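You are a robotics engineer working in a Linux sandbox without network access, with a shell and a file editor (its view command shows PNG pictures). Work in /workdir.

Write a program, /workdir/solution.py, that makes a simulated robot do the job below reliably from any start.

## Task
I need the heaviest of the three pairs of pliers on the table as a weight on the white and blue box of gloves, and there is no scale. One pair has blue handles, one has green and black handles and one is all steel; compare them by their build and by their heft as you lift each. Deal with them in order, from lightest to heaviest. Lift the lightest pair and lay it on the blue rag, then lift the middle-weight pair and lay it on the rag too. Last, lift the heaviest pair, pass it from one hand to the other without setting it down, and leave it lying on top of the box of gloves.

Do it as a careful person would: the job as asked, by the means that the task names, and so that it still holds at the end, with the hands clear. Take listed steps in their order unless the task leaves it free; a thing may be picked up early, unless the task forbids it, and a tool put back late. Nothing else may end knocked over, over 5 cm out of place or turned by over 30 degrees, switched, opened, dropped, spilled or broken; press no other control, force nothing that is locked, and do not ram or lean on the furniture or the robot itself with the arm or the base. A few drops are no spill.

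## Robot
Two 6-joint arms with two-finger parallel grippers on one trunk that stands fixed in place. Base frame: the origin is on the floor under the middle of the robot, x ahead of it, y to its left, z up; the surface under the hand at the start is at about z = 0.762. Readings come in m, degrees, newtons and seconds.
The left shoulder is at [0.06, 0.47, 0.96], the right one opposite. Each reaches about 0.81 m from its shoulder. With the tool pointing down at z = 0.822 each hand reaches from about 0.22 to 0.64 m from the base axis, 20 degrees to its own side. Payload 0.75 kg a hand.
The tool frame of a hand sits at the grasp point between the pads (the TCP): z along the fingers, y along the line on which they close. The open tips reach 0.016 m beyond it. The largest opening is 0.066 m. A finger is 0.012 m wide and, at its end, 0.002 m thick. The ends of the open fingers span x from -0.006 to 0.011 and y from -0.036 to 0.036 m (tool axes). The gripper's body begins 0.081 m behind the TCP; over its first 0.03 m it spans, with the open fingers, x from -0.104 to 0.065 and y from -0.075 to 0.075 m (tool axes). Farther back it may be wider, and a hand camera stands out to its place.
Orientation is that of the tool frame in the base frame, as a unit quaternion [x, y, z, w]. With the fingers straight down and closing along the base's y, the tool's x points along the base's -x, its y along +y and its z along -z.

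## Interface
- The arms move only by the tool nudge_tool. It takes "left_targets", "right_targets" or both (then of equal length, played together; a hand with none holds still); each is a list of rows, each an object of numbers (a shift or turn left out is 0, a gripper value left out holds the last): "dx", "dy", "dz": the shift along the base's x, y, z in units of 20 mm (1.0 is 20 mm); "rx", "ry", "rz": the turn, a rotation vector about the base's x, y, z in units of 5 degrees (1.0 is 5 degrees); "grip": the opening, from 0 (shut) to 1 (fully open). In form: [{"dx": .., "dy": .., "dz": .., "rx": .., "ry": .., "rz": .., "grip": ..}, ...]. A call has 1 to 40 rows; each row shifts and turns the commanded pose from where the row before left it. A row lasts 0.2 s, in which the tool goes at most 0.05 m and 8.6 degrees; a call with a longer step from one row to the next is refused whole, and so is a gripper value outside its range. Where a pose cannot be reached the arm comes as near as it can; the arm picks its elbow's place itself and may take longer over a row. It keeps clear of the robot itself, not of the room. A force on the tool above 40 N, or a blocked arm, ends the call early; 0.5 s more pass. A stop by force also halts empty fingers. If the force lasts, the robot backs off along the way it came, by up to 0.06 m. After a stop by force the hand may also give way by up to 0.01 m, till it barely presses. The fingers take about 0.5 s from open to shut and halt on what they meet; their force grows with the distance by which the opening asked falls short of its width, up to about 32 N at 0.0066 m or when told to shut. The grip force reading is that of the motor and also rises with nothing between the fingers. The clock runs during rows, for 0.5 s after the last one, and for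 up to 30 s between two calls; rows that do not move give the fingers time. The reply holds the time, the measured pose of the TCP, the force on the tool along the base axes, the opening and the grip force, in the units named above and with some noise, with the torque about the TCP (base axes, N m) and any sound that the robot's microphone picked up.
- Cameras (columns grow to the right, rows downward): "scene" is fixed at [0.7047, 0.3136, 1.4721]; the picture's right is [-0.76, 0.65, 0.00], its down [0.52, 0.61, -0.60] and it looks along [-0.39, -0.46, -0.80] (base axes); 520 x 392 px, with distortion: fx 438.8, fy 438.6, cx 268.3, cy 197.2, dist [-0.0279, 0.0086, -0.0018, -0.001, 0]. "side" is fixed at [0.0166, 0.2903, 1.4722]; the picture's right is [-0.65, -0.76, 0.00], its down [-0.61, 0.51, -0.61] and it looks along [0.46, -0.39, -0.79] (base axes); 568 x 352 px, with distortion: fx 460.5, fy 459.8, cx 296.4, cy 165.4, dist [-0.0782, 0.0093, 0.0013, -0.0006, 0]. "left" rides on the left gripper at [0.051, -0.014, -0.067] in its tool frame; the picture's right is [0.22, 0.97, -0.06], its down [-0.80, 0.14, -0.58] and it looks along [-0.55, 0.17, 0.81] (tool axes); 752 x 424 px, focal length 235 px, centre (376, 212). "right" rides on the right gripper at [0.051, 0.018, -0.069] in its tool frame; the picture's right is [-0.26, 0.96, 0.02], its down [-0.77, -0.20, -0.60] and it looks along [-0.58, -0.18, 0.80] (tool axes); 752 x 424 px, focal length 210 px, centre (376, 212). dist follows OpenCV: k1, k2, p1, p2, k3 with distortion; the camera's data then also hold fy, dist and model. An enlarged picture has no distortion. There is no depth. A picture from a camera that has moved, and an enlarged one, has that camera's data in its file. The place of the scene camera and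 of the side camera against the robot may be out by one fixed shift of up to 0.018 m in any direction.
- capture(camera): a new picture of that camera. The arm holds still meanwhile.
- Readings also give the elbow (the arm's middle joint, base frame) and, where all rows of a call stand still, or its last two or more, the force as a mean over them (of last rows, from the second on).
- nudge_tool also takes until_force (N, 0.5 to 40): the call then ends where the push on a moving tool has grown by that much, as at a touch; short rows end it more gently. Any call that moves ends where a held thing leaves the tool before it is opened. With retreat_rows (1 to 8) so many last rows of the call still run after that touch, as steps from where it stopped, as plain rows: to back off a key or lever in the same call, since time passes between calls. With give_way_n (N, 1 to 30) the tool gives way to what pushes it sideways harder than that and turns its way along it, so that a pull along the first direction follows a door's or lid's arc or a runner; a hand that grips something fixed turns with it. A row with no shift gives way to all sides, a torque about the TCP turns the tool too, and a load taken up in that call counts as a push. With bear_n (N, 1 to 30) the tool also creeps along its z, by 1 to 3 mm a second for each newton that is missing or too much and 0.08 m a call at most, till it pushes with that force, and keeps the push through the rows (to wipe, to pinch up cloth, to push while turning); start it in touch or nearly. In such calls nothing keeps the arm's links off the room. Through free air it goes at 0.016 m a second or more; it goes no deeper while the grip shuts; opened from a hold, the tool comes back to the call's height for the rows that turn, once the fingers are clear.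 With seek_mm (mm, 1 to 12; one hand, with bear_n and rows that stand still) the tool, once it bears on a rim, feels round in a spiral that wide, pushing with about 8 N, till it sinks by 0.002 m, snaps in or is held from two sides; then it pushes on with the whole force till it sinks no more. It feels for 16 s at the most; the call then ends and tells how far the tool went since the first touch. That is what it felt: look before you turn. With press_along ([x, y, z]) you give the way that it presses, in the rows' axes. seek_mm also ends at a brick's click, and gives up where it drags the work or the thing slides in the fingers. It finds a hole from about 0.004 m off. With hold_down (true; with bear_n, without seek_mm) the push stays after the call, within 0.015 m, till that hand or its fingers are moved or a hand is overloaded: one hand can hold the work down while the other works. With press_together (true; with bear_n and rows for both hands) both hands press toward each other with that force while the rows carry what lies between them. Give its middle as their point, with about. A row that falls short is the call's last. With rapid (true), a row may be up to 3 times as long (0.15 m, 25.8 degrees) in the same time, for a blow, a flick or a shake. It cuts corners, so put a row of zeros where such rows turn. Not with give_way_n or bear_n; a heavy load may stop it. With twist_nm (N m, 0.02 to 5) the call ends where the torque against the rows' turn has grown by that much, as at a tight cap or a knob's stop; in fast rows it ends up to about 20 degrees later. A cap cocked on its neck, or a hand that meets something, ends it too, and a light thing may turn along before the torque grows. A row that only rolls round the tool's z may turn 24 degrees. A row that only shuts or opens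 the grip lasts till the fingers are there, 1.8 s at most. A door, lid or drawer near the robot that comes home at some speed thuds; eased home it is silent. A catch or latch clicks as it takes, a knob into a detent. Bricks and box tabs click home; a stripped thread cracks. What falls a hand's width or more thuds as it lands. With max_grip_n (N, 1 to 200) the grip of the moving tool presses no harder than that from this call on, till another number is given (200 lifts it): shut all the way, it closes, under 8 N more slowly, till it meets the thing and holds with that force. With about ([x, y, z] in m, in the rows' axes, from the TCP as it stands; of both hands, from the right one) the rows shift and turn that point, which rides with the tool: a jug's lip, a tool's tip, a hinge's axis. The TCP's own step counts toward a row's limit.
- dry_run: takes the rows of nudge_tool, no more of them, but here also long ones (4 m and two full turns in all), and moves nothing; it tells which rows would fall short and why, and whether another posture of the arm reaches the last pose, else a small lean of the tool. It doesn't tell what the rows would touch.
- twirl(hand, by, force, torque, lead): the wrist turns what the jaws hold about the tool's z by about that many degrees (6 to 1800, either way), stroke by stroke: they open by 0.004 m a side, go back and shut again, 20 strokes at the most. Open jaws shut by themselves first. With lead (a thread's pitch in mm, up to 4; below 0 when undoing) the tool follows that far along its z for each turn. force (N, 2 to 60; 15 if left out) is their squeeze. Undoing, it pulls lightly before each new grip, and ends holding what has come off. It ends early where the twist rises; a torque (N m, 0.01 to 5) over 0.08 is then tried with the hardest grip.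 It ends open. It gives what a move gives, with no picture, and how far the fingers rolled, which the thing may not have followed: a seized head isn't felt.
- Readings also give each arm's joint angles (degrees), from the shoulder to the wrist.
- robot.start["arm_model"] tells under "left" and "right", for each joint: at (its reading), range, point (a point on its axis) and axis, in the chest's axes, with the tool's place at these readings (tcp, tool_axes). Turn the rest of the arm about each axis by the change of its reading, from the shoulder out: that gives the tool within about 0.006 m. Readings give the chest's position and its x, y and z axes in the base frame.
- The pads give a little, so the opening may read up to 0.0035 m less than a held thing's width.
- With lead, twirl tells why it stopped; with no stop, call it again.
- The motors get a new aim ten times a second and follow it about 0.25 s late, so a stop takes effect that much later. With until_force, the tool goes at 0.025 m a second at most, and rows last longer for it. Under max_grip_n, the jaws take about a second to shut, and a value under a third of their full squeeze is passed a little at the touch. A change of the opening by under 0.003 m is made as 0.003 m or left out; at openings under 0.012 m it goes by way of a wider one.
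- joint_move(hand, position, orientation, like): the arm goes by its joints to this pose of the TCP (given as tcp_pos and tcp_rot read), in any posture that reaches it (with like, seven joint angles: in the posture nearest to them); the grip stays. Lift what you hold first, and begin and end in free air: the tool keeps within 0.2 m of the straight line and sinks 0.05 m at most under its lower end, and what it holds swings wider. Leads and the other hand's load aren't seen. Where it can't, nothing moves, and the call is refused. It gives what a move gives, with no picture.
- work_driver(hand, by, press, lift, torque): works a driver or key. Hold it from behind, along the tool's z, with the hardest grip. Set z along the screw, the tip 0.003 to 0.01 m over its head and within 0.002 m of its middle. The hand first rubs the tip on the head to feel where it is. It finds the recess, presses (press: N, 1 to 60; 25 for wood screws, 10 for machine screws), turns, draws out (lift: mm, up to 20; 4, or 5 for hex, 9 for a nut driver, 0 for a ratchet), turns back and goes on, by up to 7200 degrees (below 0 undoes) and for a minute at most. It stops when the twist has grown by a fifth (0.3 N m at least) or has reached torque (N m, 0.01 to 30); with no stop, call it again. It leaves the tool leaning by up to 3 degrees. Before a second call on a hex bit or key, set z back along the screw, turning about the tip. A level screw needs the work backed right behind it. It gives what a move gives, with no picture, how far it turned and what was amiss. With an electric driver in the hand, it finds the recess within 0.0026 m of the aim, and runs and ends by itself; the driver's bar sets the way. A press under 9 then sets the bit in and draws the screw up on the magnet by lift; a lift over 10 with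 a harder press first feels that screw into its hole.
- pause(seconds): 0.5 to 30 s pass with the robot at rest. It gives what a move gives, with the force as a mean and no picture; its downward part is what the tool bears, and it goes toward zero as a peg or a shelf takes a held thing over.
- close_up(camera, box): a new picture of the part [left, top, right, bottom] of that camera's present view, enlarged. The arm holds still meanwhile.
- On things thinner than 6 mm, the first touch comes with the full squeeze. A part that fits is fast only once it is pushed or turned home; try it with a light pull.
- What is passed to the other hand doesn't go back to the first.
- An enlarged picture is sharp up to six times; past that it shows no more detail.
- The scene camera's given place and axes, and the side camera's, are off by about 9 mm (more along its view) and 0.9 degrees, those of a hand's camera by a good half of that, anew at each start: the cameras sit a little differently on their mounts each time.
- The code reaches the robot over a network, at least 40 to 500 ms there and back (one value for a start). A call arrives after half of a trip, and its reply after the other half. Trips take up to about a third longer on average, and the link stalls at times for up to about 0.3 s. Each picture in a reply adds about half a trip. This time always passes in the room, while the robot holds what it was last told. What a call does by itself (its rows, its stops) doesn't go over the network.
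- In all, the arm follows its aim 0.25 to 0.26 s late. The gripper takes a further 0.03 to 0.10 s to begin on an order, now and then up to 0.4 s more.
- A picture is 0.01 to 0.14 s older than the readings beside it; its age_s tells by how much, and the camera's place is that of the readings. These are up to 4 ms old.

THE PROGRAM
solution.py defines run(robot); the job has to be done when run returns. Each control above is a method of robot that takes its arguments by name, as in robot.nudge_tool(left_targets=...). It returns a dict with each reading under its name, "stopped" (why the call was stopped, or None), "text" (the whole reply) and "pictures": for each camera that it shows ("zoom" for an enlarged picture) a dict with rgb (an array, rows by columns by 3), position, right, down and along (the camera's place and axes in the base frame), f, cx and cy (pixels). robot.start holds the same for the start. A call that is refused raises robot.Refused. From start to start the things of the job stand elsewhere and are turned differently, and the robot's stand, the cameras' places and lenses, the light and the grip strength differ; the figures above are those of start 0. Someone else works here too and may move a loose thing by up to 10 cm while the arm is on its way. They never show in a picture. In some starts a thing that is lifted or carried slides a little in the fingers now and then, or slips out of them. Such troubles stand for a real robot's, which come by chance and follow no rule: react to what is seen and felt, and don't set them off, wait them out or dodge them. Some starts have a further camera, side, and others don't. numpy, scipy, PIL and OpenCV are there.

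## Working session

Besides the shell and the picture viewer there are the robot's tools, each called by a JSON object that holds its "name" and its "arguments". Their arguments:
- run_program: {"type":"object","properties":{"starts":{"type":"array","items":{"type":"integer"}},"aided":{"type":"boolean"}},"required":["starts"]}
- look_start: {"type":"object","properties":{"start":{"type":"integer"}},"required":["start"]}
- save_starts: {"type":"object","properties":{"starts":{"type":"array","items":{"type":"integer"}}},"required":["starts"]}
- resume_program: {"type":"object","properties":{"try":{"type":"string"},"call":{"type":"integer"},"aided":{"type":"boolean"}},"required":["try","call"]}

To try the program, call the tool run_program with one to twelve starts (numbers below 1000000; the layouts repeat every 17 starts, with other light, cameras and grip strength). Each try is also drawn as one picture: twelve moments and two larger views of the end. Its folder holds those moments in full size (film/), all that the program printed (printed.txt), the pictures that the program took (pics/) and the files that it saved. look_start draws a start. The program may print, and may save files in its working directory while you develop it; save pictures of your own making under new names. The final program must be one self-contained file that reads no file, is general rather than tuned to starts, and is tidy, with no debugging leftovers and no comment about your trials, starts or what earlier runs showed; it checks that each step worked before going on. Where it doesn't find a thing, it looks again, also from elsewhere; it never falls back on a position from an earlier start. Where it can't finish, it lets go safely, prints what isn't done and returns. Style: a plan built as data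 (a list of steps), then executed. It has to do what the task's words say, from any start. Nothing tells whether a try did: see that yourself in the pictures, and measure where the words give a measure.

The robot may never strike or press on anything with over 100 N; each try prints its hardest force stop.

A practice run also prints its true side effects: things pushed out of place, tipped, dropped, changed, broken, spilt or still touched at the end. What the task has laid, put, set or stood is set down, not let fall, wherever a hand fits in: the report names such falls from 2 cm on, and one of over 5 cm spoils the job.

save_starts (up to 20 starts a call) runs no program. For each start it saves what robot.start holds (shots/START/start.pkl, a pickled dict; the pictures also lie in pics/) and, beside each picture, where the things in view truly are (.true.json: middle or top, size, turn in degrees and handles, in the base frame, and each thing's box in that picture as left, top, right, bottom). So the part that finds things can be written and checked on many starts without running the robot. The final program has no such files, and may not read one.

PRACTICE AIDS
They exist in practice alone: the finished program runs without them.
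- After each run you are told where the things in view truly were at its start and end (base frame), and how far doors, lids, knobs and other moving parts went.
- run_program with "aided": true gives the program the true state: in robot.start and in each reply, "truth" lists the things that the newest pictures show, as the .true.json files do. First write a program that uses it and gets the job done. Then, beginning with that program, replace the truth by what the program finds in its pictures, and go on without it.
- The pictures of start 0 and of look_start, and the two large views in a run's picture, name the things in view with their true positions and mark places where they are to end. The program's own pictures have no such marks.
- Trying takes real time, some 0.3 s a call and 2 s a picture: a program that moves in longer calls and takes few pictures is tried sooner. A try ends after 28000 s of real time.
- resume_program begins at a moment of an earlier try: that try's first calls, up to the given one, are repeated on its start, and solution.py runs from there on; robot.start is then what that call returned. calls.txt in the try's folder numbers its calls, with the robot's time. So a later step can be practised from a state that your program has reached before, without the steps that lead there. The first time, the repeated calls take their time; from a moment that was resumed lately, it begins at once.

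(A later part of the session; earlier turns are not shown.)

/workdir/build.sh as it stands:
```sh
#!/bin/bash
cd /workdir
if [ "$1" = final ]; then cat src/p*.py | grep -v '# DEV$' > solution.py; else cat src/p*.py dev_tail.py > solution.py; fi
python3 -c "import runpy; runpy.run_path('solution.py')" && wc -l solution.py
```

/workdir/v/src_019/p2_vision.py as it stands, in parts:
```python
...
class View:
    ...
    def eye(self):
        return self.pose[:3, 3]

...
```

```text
start 133: the program ran to its end; ended at 378 s after 231 calls; force stops 0; side effects: none; picture: runs/019_start133/film.png
truly, at the start (base frame, m): small blue pliers middle [0.423, 0.009, 0.766], turned -93.0 degrees; blue rag middle [0.407, 0.173, 0.765], its own corners [[0.324, 0.252, 0.765], [0.329, 0.094, 0.765], [0.485, 0.097, 0.768], [0.481, 0.254, 0.765]], 100% lying open; green handled pliers middle [0.317, 0.021, 0.766], turned -12.0 degrees; multitool pliers middle [0.561, 0.085, 0.77], turned -92.0 degrees; box of nitrile gloves middle [0.39, -0.145, 0.795], turned -3.0 degrees; green handled pliers handle middle [0.328, 0.03, 0.766], turned to 0.0 degrees (shut 0.0, open 32.0); small blue pliers handle middle [0.433, 0.0, 0.766], turned to 0.0 degrees (shut 0.0, open 32.0); multitool handle middle [0.511, 0.064, 0.77], turned to 0.0 degrees (shut 42.0, open 0.0); medium flat screwdriver bit middle [0.451, -0.326, 0.767], turned 130.0 degrees; folded used tissue middle [0.368, -0.365, 0.766], its own corners [[0.364, -0.332, 0.764], [0.362, -0.332, 0.764], [0.361, -0.332, 0.765], [0.364, -0.332, 0.765]], 29% lying open; large cross screwdriver bit middle [0.456, -0.351, 0.767], turned -180.0 degrees; bit extension middle [0.47, -0.353, 0.768], turned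 -92.0 degrees; cleaner spray trigger middle [0.683, 0.216, 0.942], turned to -0.0 degrees (shut 0.0, open 20.0); sandpaper sheet middle [0.536, -0.325, 0.762], its own corners [[0.54, -0.268, 0.762], [0.479, -0.325, 0.762], [0.533, -0.382, 0.762], [0.593, -0.324, 0.762]], 100% lying open; open reel housing middle [0.418, -0.425, 0.772], turned -120.0 degrees; black reel crank middle [0.59, -0.281, 0.773], turned to 0.0 degrees (shut 0.0, open 360.0)
truly, at the end (base frame, m): small blue pliers middle [0.372, 0.172, 0.77], turned -71.0 degrees; blue rag middle [0.403, 0.174, 0.765], its own corners [[0.324, 0.248, 0.765], [0.325, 0.097, 0.765], [0.478, 0.1, 0.768], [0.479, 0.252, 0.765]], 99% lying open; green handled pliers middle [0.435, 0.178, 0.771], turned 97.0 degrees; multitool pliers middle [0.397, -0.119, 0.836], turned -161.0 degrees; box of nitrile gloves middle [0.39, -0.145, 0.795], turned -3.0 degrees; greasy tissue shred middle [0.318, -0.497, 0.767], turned -177.0 degrees; aluminium work tray middle [0.348, -0.482, 0.774], turned -94.0 degrees; greasy tissue shred middle [0.355, -0.487, 0.765], turned 159.0 degrees; greasy tissue shred middle [0.257, -0.513, 0.767], turned -134.0 degrees; sandpaper strip middle [0.304, -0.519, 0.764], turned -142.0 degrees; greasy tissue wad middle [0.288, -0.538, 0.767]; greasy tissue shred middle [0.33, -0.529, 0.767], turned -176.0 degrees; sandpaper strip middle [0.349, -0.52, 0.764], turned -163.0 degrees; sandpaper strip middle [0.266, -0.544, 0.764], turned -130.0 degrees; spool shaft middle [0.363, -0.53, 0.766], turned -144.0 degrees; red screwdriver middle [0.319, -0.57, 0.77], turned 177.0 degrees
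truly, parts that move: green handled pliers handle turns from 0 (shut) to 32 (open) degrees: 0 at the start, 0 to 0 on the way, -0 at the end; small blue pliers handle turns from 0 (shut) to 32 (open) degrees: 0 at the start, 0 to 0 on the way, 0 at the end; multitool handle turns from 42 (shut) to 0 (open) degrees: 0 at the start, 0 to 0.3 on the way, 0.3 at the end; cleaner spray trigger turns from 0 (shut) to 20 (open) degrees: -0 at the start, -0 to -0 on the way, -0 at the end; black reel crank turns from 0 (shut) to 360 (open) degrees: 0 at the start, 0 to 0 on the way, 0 at the end; black reel bail turns from 0 (shut) to 100 (open) degrees: 0 at the start, 0 to 0 on the way, 0 at the end; black reel spool turns from 0 (shut) to 360 (open) degrees: -0 at the start, -0 to -0 on the way, -0 at the end; black reel rotor turns from 0 (shut) to 360 (open) degrees: 0 at the start, 0 to 0 on the way, 0 at the end
Done: find the things.
From lightest to heaviest by build: blue-handled pliers, green-and-black pliers, all-steel pliers
Done: compare the pliers by their build.
Heft of the blue-handled pliers: about 0.6 N, which fits their build.
Done: lift the lightest pliers.
Done: lay the lightest pliers on the rag.
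Heft of the green-and-black pliers: about 1.9 N, which fits their build.
Done: lift the middle-weight pliers.
Done: lay the middle-weight pliers on the rag.
Heft of the all-steel pliers: about 4.5 N, which fits their build.
Done: lift the heaviest pliers.
Done: pass the heaviest pliers to the other hand.
Done: lay the heaviest pliers on the box of gloves.
Done: take the hands clear and check the result.

start 146: the program ran to its end; ended at 569 s after 288 calls; force stops 0; side effects: none; picture: runs/019_start146/film.png
truly, at the start (base frame, m): small blue pliers middle [0.423, -0.231, 0.763], turned -27.0 degrees; blue rag middle [0.433, -0.112, 0.762], its own corners [[0.352, -0.031, 0.762], [0.352, -0.189, 0.762], [0.509, -0.191, 0.765], [0.509, -0.034, 0.763]], 100% lying open; green handled pliers middle [0.347, -0.278, 0.764], turned -95.0 degrees; multitool pliers middle [0.593, -0.257, 0.767], turned 75.0 degrees; box of nitrile gloves middle [0.471, -0.393, 0.792], turned 178.0 degrees; green handled pliers handle middle [0.357, -0.288, 0.764], turned to 0.0 degrees (shut 0.0, open 32.0); small blue pliers handle middle [0.435, -0.226, 0.763], turned to 0.0 degrees (shut 0.0, open 32.0); medium flat screwdriver bit middle [0.461, -0.612, 0.764], turned 128.0 degrees; folded used tissue middle [0.377, -0.649, 0.763], its own corners [[0.374, -0.615, 0.761], [0.372, -0.616, 0.762], [0.371, -0.616, 0.762], [0.375, -0.616, 0.763]], 29% lying open; large cross screwdriver bit middle [0.465, -0.638, 0.764], turned 178.0 degrees; bit extension middle [0.479, -0.64, 0.766], turned -94.0 degrees; black reel crank middle [0.604, -0.518, 0.771], turned to 0.0 degrees (shut 0.0, open 360.0); sandpaper sheet middle [0.547, -0.614, 0.759],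 its own corners [[0.552, -0.557, 0.759], [0.49, -0.613, 0.759], [0.542, -0.671, 0.759], [0.604, -0.615, 0.759]], 100% lying open; open reel housing middle [0.425, -0.711, 0.77], turned -122.0 degrees; black reel middle [0.661, -0.524, 0.808], turned 50.0 degrees; multitool handle middle [0.646, -0.248, 0.767], turned to 0.0 degrees (shut 42.0, open 0.0)
truly, at the end (base frame, m): small blue pliers middle [0.445, -0.135, 0.767], turned 166.0 degrees; blue rag middle [0.431, -0.111, 0.762], its own corners [[0.347, -0.037, 0.762], [0.358, -0.192, 0.762], [0.509, -0.184, 0.766], [0.498, -0.029, 0.763]], 100% lying open; green handled pliers middle [0.438, -0.086, 0.768], turned 3.0 degrees; multitool pliers middle [0.462, -0.422, 0.833], turned 15.0 degrees; box of nitrile gloves middle [0.47, -0.394, 0.792], turned 178.0 degrees; multitool handle middle [0.471, -0.369, 0.833], turned to 0.0 degrees (shut 42.0, open 0.0); folded used tissue middle [0.377, -0.649, 0.763], its own corners [[0.374, -0.615, 0.761], [0.372, -0.616, 0.762], [0.371, -0.616, 0.762], [0.375, -0.616, 0.763]], 29% lying open; large cross screwdriver bit middle [0.465, -0.638, 0.764], turned 178.0 degrees; bit extension middle [0.479, -0.64, 0.766], turned -94.0 degrees; open reel housing middle [0.425, -0.711, 0.77], turned -122.0 degrees; sandpaper sheet middle [0.547, -0.614, 0.759], its own corners [[0.552, -0.557, 0.759], [0.49, -0.613, 0.759], [0.542, -0.671, 0.759], [0.604, -0.615, 0.759]], 100% lying open; black reel crank middle [0.604, -0.518, 0.771], turned to 0.0 degrees (shut 0.0, open 360.0); greasy tissue shred middle [0.532, -0.658, 0.761], turned -9.0 degrees; aluminium work tray middle [0.353, -0.766, 0.771], turned -96.0 degrees; greasy tissue shred middle [0.36, -0.77, 0.763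], turned 157.0 degrees; small blue pliers handle middle [0.434, -0.143, 0.767], turned to -0.0 degrees (shut 0.0, open 32.0)
truly, parts that move: green handled pliers handle turns from 0 (shut) to 32 (open) degrees: 0 at the start, 0 to 0 on the way, 0 at the end; small blue pliers handle turns from 0 (shut) to 32 (open) degrees: 0 at the start, 0 to 0 on the way, -0 at the end; black reel crank turns from 0 (shut) to 360 (open) degrees: 0 at the start, 0 to 0 on the way, 0 at the end; multitool handle turns from 42 (shut) to 0 (open) degrees: 0 at the start, 0 to 9.5 on the way, 0 at the end; black reel bail turns from 0 (shut) to 100 (open) degrees: 0 at the start, 0 to 0 on the way, 0 at the end; black reel rotor turns from 0 (shut) to 360 (open) degrees: 0 at the start, 0 to 0 on the way, 0 at the end; black reel spool turns from 0 (shut) to 360 (open) degrees: -0 at the start, -0 to -0 on the way, -0 at the end; cleaner spray trigger turns from 0 (shut) to 20 (open) degrees: -0 at the start, -0 to -0 on the way, -0 at the end
Done: find the things.
From lightest to heaviest by build: blue-handled pliers, green-and-black pliers, all-steel pliers
Done: compare the pliers by their build.
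Heft of the blue-handled pliers: about -0.9 N, which fits their build.
Done: lift the lightest pliers.
Done: lay the lightest pliers on the rag.
Heft of the green-and-black pliers: about 0.7 N, which fits their build.
Done: lift the middle-weight pliers.
Done: lay the middle-weight pliers on the rag.
Shifting the all-steel pliers on the table, to where the next hand can reach them.
Heft of the all-steel pliers: about 0.7 N, which fits their build.
Done: lift the heaviest pliers.
Done: pass the heaviest pliers to the other hand.
Done: lay the heaviest pliers on the box of gloves.
Done: take the hands clear and check the result.
```

View /workdir/runs/019_start110/film.png

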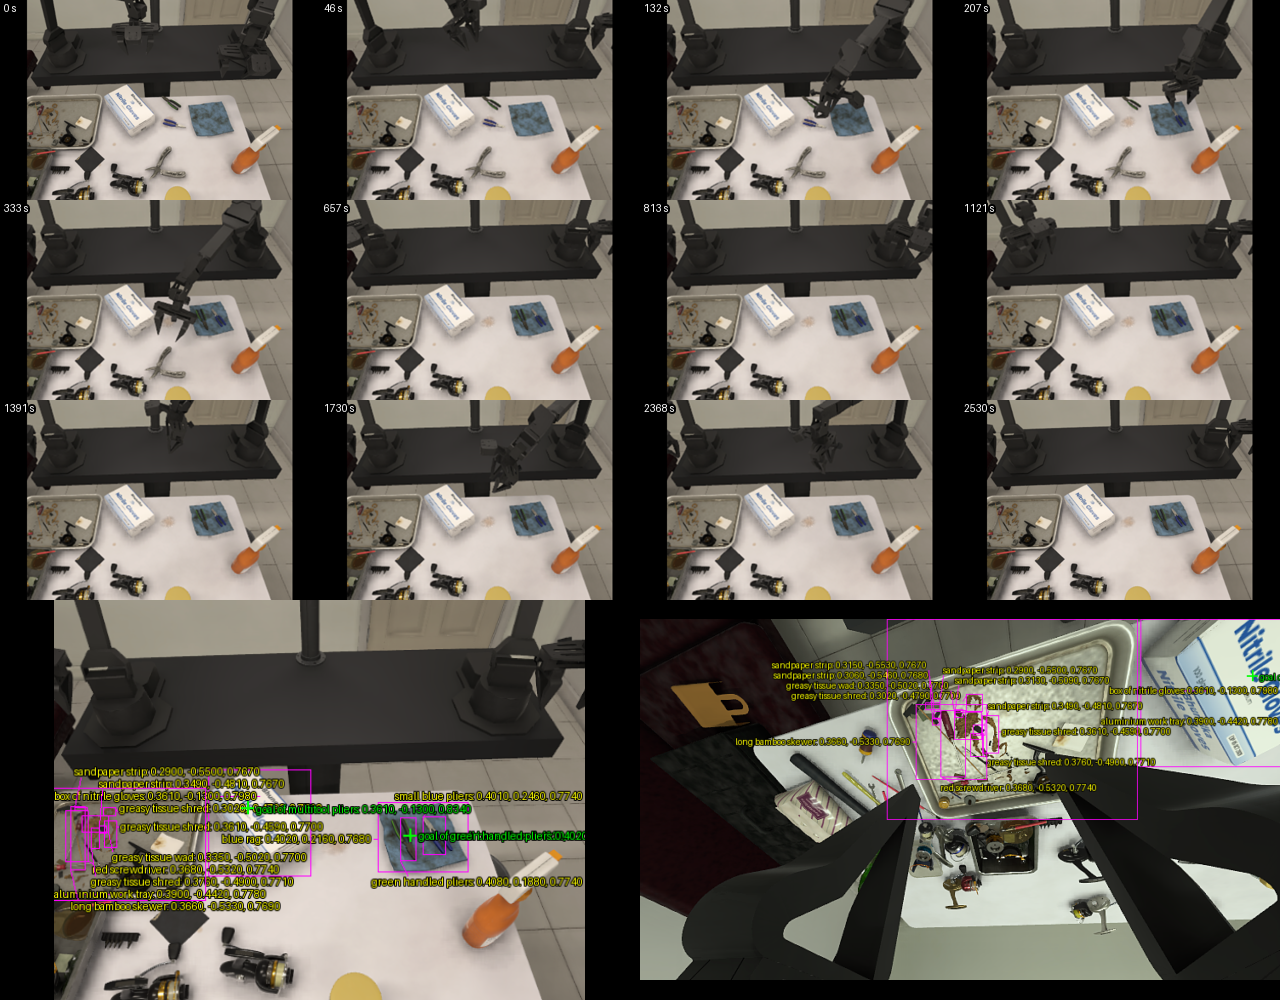

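```bash
cd /workdir; python3 - <<'E'
import json,glob
for f in sorted(glob.glob('runs/019_start110/pics/*.json')):
    if 'true' in f: continue
    n=int(f.split('/')[-1][:3])
    if 150<n<330:
        d=json.load(open(f)); print(f.split('/')[-1],d.get('position'),d.get('along'))
E
sed -n 185,260p runs/019_start110/calls.txt | tr '\n' ';'
```

```text
159_left.json [0.3627, 0.0975, 0.9223] [-0.0792, 0.1588, -0.9841]
165_left.json [0.3619, 0.099, 0.9351] [-0.057, 0.1483, -0.9873]
171_left.json [0.334, 0.1745, 0.9318] [0.0167, -0.087, -0.9961]
173_left.json [0.3332, 0.1752, 0.9301] [0.0184, -0.0908, -0.9957]
175_left.json [0.3687, 0.1788, 0.8911] [0.0194, -0.0883, -0.9959]
190_left.json [0.3488, 0.1692, 0.931] [0.0098, -0.0775, -0.997]
200_left.json [0.5287, 0.033, 0.9299] [-0.0902, -0.0616, -0.9941]
211_left.json [0.5289, 0.0319, 0.9298] [-0.0751, -0.067, -0.995]
213_left.json [0.5552, 0.0214, 0.8938] [-0.0764, -0.0663, -0.9949]
234_left.json [0.5328, 0.0309, 0.9248] [-0.0731, -0.0663, -0.9952]
240_left.json [0.5317, 0.0322, 0.9333] [-0.0601, -0.0791, -0.995]
247_left.json [0.392, 0.123, 0.8889] [0.3784, -0.7177, 0.5845]
252_right.json [0.4155, -0.0976, 1.0242] [-0.5073, 0.8002, -0.3198]
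256_right.json [0.446, -0.073, 0.9878] [-0.4899, 0.8122, -0.3168]
263_right.json [0.453, -0.0495, 0.9576] [-0.5262, 0.8022, -0.2823]
272_right.json [0.2782, -0.0796, 0.992] [0.1883, 0.3752, -0.9076]
276_zoom.json [0.8709, -0.0077, 1.4826] [-0.6252, 0.0329, -0.7798]
277_zoom.json [-0.0992, 0.4714, 1.2966] [0.5728, -0.6457, -0.505]
282_right.json [0.2187, -0.108, 1.0643] [0.3465, -0.1746, -0.9216]
291_left.json [0.2728, 0.098, 1.0442] [-0.1929, -0.5605, -0.8053]
292_zoom.json [0.8709, -0.0077, 1.4826] [-0.6252, 0.0329, -0.7798]
294_zoom.json [-0.0992, 0.4714, 1.2966] [0.5728, -0.6457, -0.505]
301_right.json [0.3192, -0.2251, 1.1101] [0.5116, 0.5575, -0.6538]
307_left.json [0.4172, 0.2001, 1.0147] [0.1423, -0.8864, -0.4405]
308_zoom.json [0.8709, -0.0077, 1.4826] [-0.6252, 0.0329, -0.7798]
309_zoom.json [-0.0992, 0.4714, 1.2966] [0.5728, -0.6457, -0.505]
316_right.json [0.3014, -0.3408, 1.1212] [-0.4368, 0.4673, -0.7687]
322_left.json [0.2677, 0.2182, 1.1223] [0.1336, -0.3936, -0.9095]
323_zoom.json [0.8709, -0.0077, 1.4826] [-0.6252, 0.0329, -0.7798]
324_zoom.json [-0.0992, 0.4714, 1.2966] [0.5728, -0.6457, -0.505]
328_left.json [0.3004, 0.3853, 1.1029] [-0.2657, -0.733, -0.6262]
185 365.9 s nudge_tool;186 366.9 s nudge_tool;187 368.0 s nudge_tool;188 369.0 s nudge_tool;189 370.1 s nudge_tool;190 371.1 s nudge_tool;191 372.2 s nudge_tool;192 373.2 s nudge_tool;193 374.3 s nudge_tool;194 375.8 s nudge_tool;195 377.3 s nudge_tool;196 378.5 s nudge_tool;197 380.4 s nudge_tool;198 380.7 s capture;199 384.0 s nudge_tool;200 386.1 s nudge_tool;201 388.1 s nudge_tool;202 390.2 s nudge_tool;203 390.5 s capture;204 401.9 s nudge_tool;205 406.2 s nudge_tool;206 410.3 s nudge_tool;207 411.6 s nudge_tool;208 412.8 s nudge_tool;209 413.1 s capture;210 418.3 s nudge_tool;211 422.3 s nudge_tool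;212 426.4 s nudge_tool;213 427.6 s nudge_tool;214 428.0 s capture;215 432.5 s nudge_tool;216 434.3 s nudge_tool;217 434.7 s capture;218 439.5 s nudge_tool;219 440.8 s nudge_tool;220 442.4 s nudge_tool;221 443.9 s nudge_tool;222 445.4 s nudge_tool;223 447.6 s nudge_tool;224 448.0 s capture;225 453.3 s nudge_tool;226 457.5 s nudge_tool;227 461.6 s nudge_tool;228 462.6 s nudge_tool;229 466.7 s nudge_tool;230 470.8 s nudge_tool;231 472.6 s nudge_tool;232 473.0 s capture;233 477.2 s nudge_tool;234 478.2 s nudge_tool;235 479.3 s nudge_tool;236 479.7 s close_up;237 490.3 s close_up;238 504.7 s nudge_tool;239 505.7 s nudge_tool;240 507.4 s nudge_tool;241 507.8 s capture;242 522.0 s nudge_tool;243 526.1 s nudge_tool;244 528.0 s nudge_tool;245 532.0 s nudge_tool;246 536.1 s nudge_tool;247 538.8 s nudge_tool;248 540.3 s nudge_tool;249 540.6 s capture;250 550.6 s close_up;251 557.0 s close_up;252 567.7 s nudge_tool;253 571.7 s nudge_tool;254 574.4 s nudge_tool;255 578.4 s nudge_tool;256 581.5 s nudge_tool;257 581.9 s capture;258 592.1 s nudge_tool;259 595.1 s nudge_tool;260 599.3 s nudge_tool;
```

```bash
cd /workdir && python3 - <<'E'
import cv2,numpy as np
fs=['247_left','256_right','263_right','272_right']
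ims=[cv2.imread(f'runs/019_start110/pics/{f}.png') for f in fs]
for im,f in zip(ims,fs): cv2.putText(im,f,(5,20),0,0.7,(0,255,255),2)
cv2.imwrite('v/m110.png',np.vstack([np.hstack(ims[:2]),np.hstack(ims[2:])]))
E
```

```text
(no output)
```

View /workdir/v/m110.png

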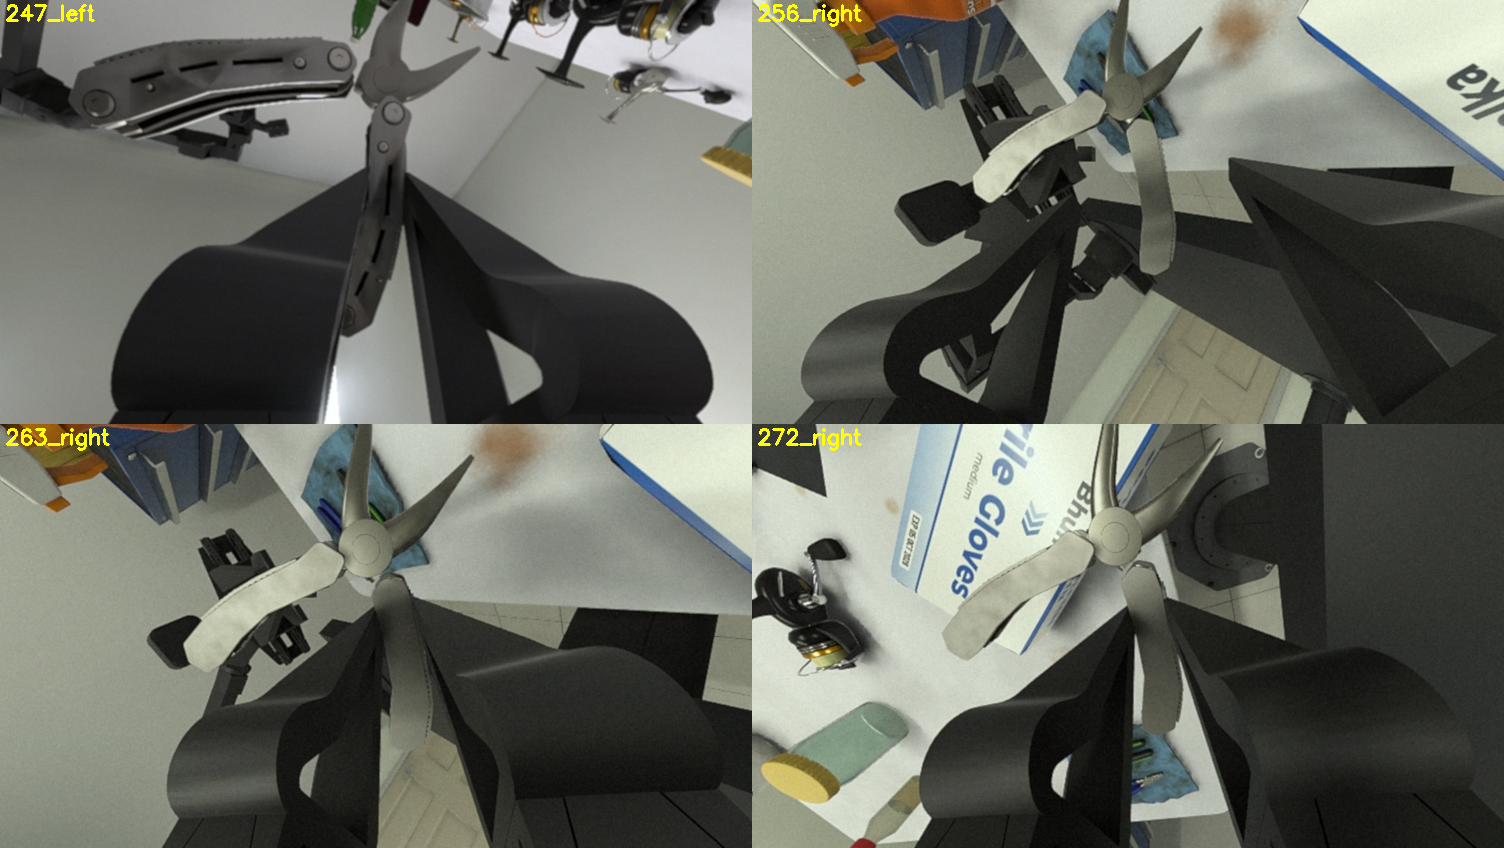

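```bash
cd /workdir && python3 - <<'E'
import json,numpy as np
np.set_printoptions(precision=3,suppress=True)
def P(f):
    d=json.load(open(f)); T=np.eye(4); T[:3,:3]=np.c_[d['right'],d['down'],d['along']]; T[:3,3]=d['position']; return T
M=np.eye(4); M[:3,:3]=np.c_[[-0.26,0.96,0.02],[-0.77,-0.20,-0.60],[-0.58,-0.18,0.80]]; M[:3,3]=[0.051,0.018,-0.069]
T=P('runs/019_start110/pics/272_right.json')@np.linalg.inv(M); print(T)
mid=T@np.array([0.012,-0.028,0.012,1]); print('middle about',mid)
a=np.radians(35); d=mid[:2]-[0.361,-0.13]; print('box frame',d@[np.cos(a),np.sin(a)],d@[-np.sin(a),np.cos(a)])
E
for s in 107 108; do echo == $s; python3 - <<E
import json,glob
for f in sorted(glob.glob('runs/019_start$s/pics/*.json')):
    if 'true' in f: continue
    n=int(f.split('/')[-1][:3])
    if 100<n<300:
        d=json.load(open(f)); print(f.split('/')[-1][:-5],d.get('position'),end='; ')
E
echo; done; grep -l "slipped" runs/*/dev.txt runs/*/printed.txt
```

```text
[[-0.087 -0.997 -0.052  0.297]
 [-0.975  0.103 -0.215 -0.047]
 [ 0.212  0.025 -0.975  0.913]
 [ 0.     0.     0.     1.   ]]
middle about [ 0.323 -0.064  0.904  1.   ]
box frame 0.0071107894215115 0.07594777166433732
== 107
107_left [0.3808, 0.2325, 0.9233]; 117_left [0.2406, 0.0852, 0.9325]; 119_left [0.2313, 0.0894, 0.883]; 136_left [0.2441, 0.0904, 0.9325]; 141_left [0.244, 0.091, 0.9422]; 145_left [0.2798, 0.2917, 0.9432]; 147_left [0.2778, 0.2918, 0.9419]; 150_left [0.2775, 0.2983, 0.8925]; 167_left [0.2791, 0.2822, 0.9343]; 176_left [0.4526, 0.1124, 0.9367]; 179_left [0.4597, 0.0994, 0.8948]; 197_left [0.4466, 0.1049, 0.9431]; 202_left [0.4442, 0.1068, 0.9532]; 207_zoom [0.8617, 0.1536, 1.3994]; 212_left [0.4092, 0.0999, 0.9432]; 215_left [0.4252, 0.0874, 0.8968]; 233_left [0.4114, 0.0989, 0.9426]; 234_left [0.4114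, 0.0989, 0.9426]; 239_left [0.3261, 0.1686, 0.9712]; 245_right [0.3037, -0.0841, 0.9448]; 248_right [0.3279, -0.0376, 0.9494]; 256_right [0.3367, -0.001, 0.9366]; 266_right [0.3373, -0.1024, 1.0052]; 268_right [0.3272, -0.0775, 1.0042]; 270_right [0.3288, -0.079, 1.0041]; 274_right [0.3256, -0.0697, 0.9566]; 291_right [0.335, -0.0642, 0.9984]; 296_zoom [0.8617, 0.1536, 1.3994]; 297_zoom [0.8617, 0.1536, 1.3994]; 
== 108
111_left [0.4392, 0.2003, 0.9365]; 122_left [0.4558, 0.0708, 0.9229]; 125_left [0.477, 0.0582, 0.8849]; 143_left [0.4698, 0.0688, 0.9252]; 148_zoom [0.9037, 0.4103, 1.318]; 149_zoom [1.0942, -0.0574, 1.7841]; 160_left [0.3531, 0.0478, 0.9132]; 163_left [0.3504, 0.0455, 0.873]; 183_left [0.3435, 0.0488, 0.9163]; 188_left [0.3431, 0.0512, 0.9235]; 192_left [0.4872, 0.2998, 0.9214]; 194_left [0.4874, 0.2996, 0.9194]; 197_left [0.4836, 0.2833, 0.872]; 214_left [0.4844, 0.2902, 0.918]; 223_left [0.5731, 0.161, 0.9271]; 225_left [0.6018, 0.1544, 0.8892]; 245_left [0.5825, 0.1607, 0.9296]; 251_left [0.5806, 0.1602, 0.9422]; 255_left [0.4497, 0.0974, 0.9602]; 259_right [0.4093, -0.1553, 0.9749]; 262_right [0.4319, -0.1096, 0.9732]; 269_right [0.4347, -0.0771, 0.9635]; 278_right [0.5082, -0.1501, 0.9996]; 283_right [0.5035, -0.1279, 0.9937]; 285_right [0.5017, -0.1277, 0.9943]; 288_right [0.5185, -0.1324, 0.9486]; 
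runs/010_start19/dev.txt
runs/011_start23/dev.txt
runs/012_start46/dev.txt
runs/014_start69/dev.txt
runs/015_start74/dev.txt
runs/015_start76/dev.txt
runs/015_start77/dev.txt
runs/015_start79/dev.txt
runs/015_start82/dev.txt
runs/016_start80/dev.txt
runs/017_start116/printed.txt
runs/019_start107/printed.txt
runs/019_start108/printed.txt
runs/019_start110/printed.txt
```

```bash
cd /workdir && ./build.sh
```

```text
2074 solution.py
```

{"name": "run_program", "arguments": {"starts": [110], "aided": true}}

```text
start 110: the program ran to its end; ended at 661 s after 320 calls; force stops 0; side effects: none; picture: runs/020_start110/film.png
truly, at the start (base frame, m): small blue pliers middle [0.422, 0.063, 0.769], turned -110.0 degrees; blue rag middle [0.402, 0.216, 0.768], its own corners [[0.313, 0.288, 0.768], [0.33, 0.132, 0.768], [0.486, 0.146, 0.771], [0.47, 0.302, 0.769]], 100% lying open; green handled pliers middle [0.309, 0.05, 0.77], turned 45.0 degrees; multitool pliers middle [0.589, -0.005, 0.773], turned 105.0 degrees; box of nitrile gloves middle [0.361, -0.13, 0.798], turned 35.0 degrees; cleaner spray trigger middle [0.592, 0.323, 0.946], turned to -0.0 degrees (shut 0.0, open 20.0); cleaner spray middle [0.607, 0.296, 0.878], turned -59.0 degrees; green handled pliers handle middle [0.307, 0.065, 0.77], turned to 0.0 degrees (shut 0.0, open 32.0); small blue pliers handle middle [0.429, 0.051, 0.769], turned to 0.0 degrees (shut 0.0, open 32.0); folded used tissue middle [0.402, -0.323, 0.77], its own corners [[0.396, -0.29, 0.768], [0.393, -0.291, 0.768], [0.393, -0.291, 0.768], [0.396, -0.291, 0.769]], 29% lying open; medium flat screwdriver bit middle [0.482, -0.278, 0.77], turned 134.0 degrees; multitool handle middle [0.631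, 0.029, 0.773], turned to 0.0 degrees (shut 42.0, open 0.0); large cross screwdriver bit middle [0.489, -0.303, 0.77], turned -176.0 degrees; bit extension middle [0.503, -0.304, 0.772], turned -88.0 degrees; oil bottle cap middle [0.785, 0.178, 0.862], turned -125.0 degrees; jar lid middle [0.738, 0.038, 0.86], turned -117.0 degrees
truly, at the end (base frame, m): small blue pliers middle [0.363, 0.217, 0.773], turned -78.0 degrees; blue rag middle [0.392, 0.219, 0.768], its own corners [[0.311, 0.29, 0.768], [0.322, 0.134, 0.768], [0.471, 0.15, 0.771], [0.458, 0.302, 0.769]], 98% lying open; green handled pliers middle [0.423, 0.222, 0.774], turned 91.0 degrees; multitool pliers middle [0.355, -0.103, 0.839], turned -130.0 degrees; box of nitrile gloves middle [0.36, -0.129, 0.798], turned 35.0 degrees; greasy tissue shred middle [0.302, -0.479, 0.77], turned -130.0 degrees; greasy tissue wad middle [0.335, -0.502, 0.77]; red screwdriver middle [0.368, -0.532, 0.774], turned -179.0 degrees; sandpaper strip middle [0.313, -0.509, 0.767], turned -126.0 degrees; sandpaper strip middle [0.349, -0.481, 0.767], turned -138.0 degrees; greasy tissue shred middle [0.361, -0.459, 0.77], turned -173.0 degrees; greasy tissue shred middle [0.376, -0.49, 0.771], turned -172.0 degrees; aluminium work tray middle [0.39, -0.442, 0.778], turned -90.0 degrees; sandpaper strip middle [0.306, -0.546, 0.768], turned -54.0 degrees; sandpaper strip middle [0.29, -0.55, 0.767], turned -102.0 degrees; greasy tissue shred middle [0.398, -0.446, 0.769], turned 163.0 degrees
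truly, parts that move: cleaner spray trigger turns from 0 (shut) to 20 (open) degrees: -0 at the start, -0 to -0 on the way, -0 at the end; green handled pliers handle turns from 0 (shut) to 32 (open) degrees: 0 at the start, 0 to 0 on the way, -0 at the end; small blue pliers handle turns from 0 (shut) to 32 (open) degrees: 0 at the start, 0 to 0 on the way, 0 at the end; multitool handle turns from 42 (shut) to 0 (open) degrees: 0 at the start, 0 to 2.7 on the way, 2.4 at the end; black reel crank turns from 0 (shut) to 360 (open) degrees: 0 at the start, 0 to 0 on the way, 0 at the end; black reel bail turns from 0 (shut) to 100 (open) degrees: 0 at the start, 0 to 0 on the way, 0 at the end; black reel drag knob turns from 0 (shut) to 270 (open) degrees: 90 at the start, 90 to 90 on the way, 90 at the end; black reel spool turns from 0 (shut) to 360 (open) degrees: -0 at the start, -0 to -0 on the way, -0 at the end
```

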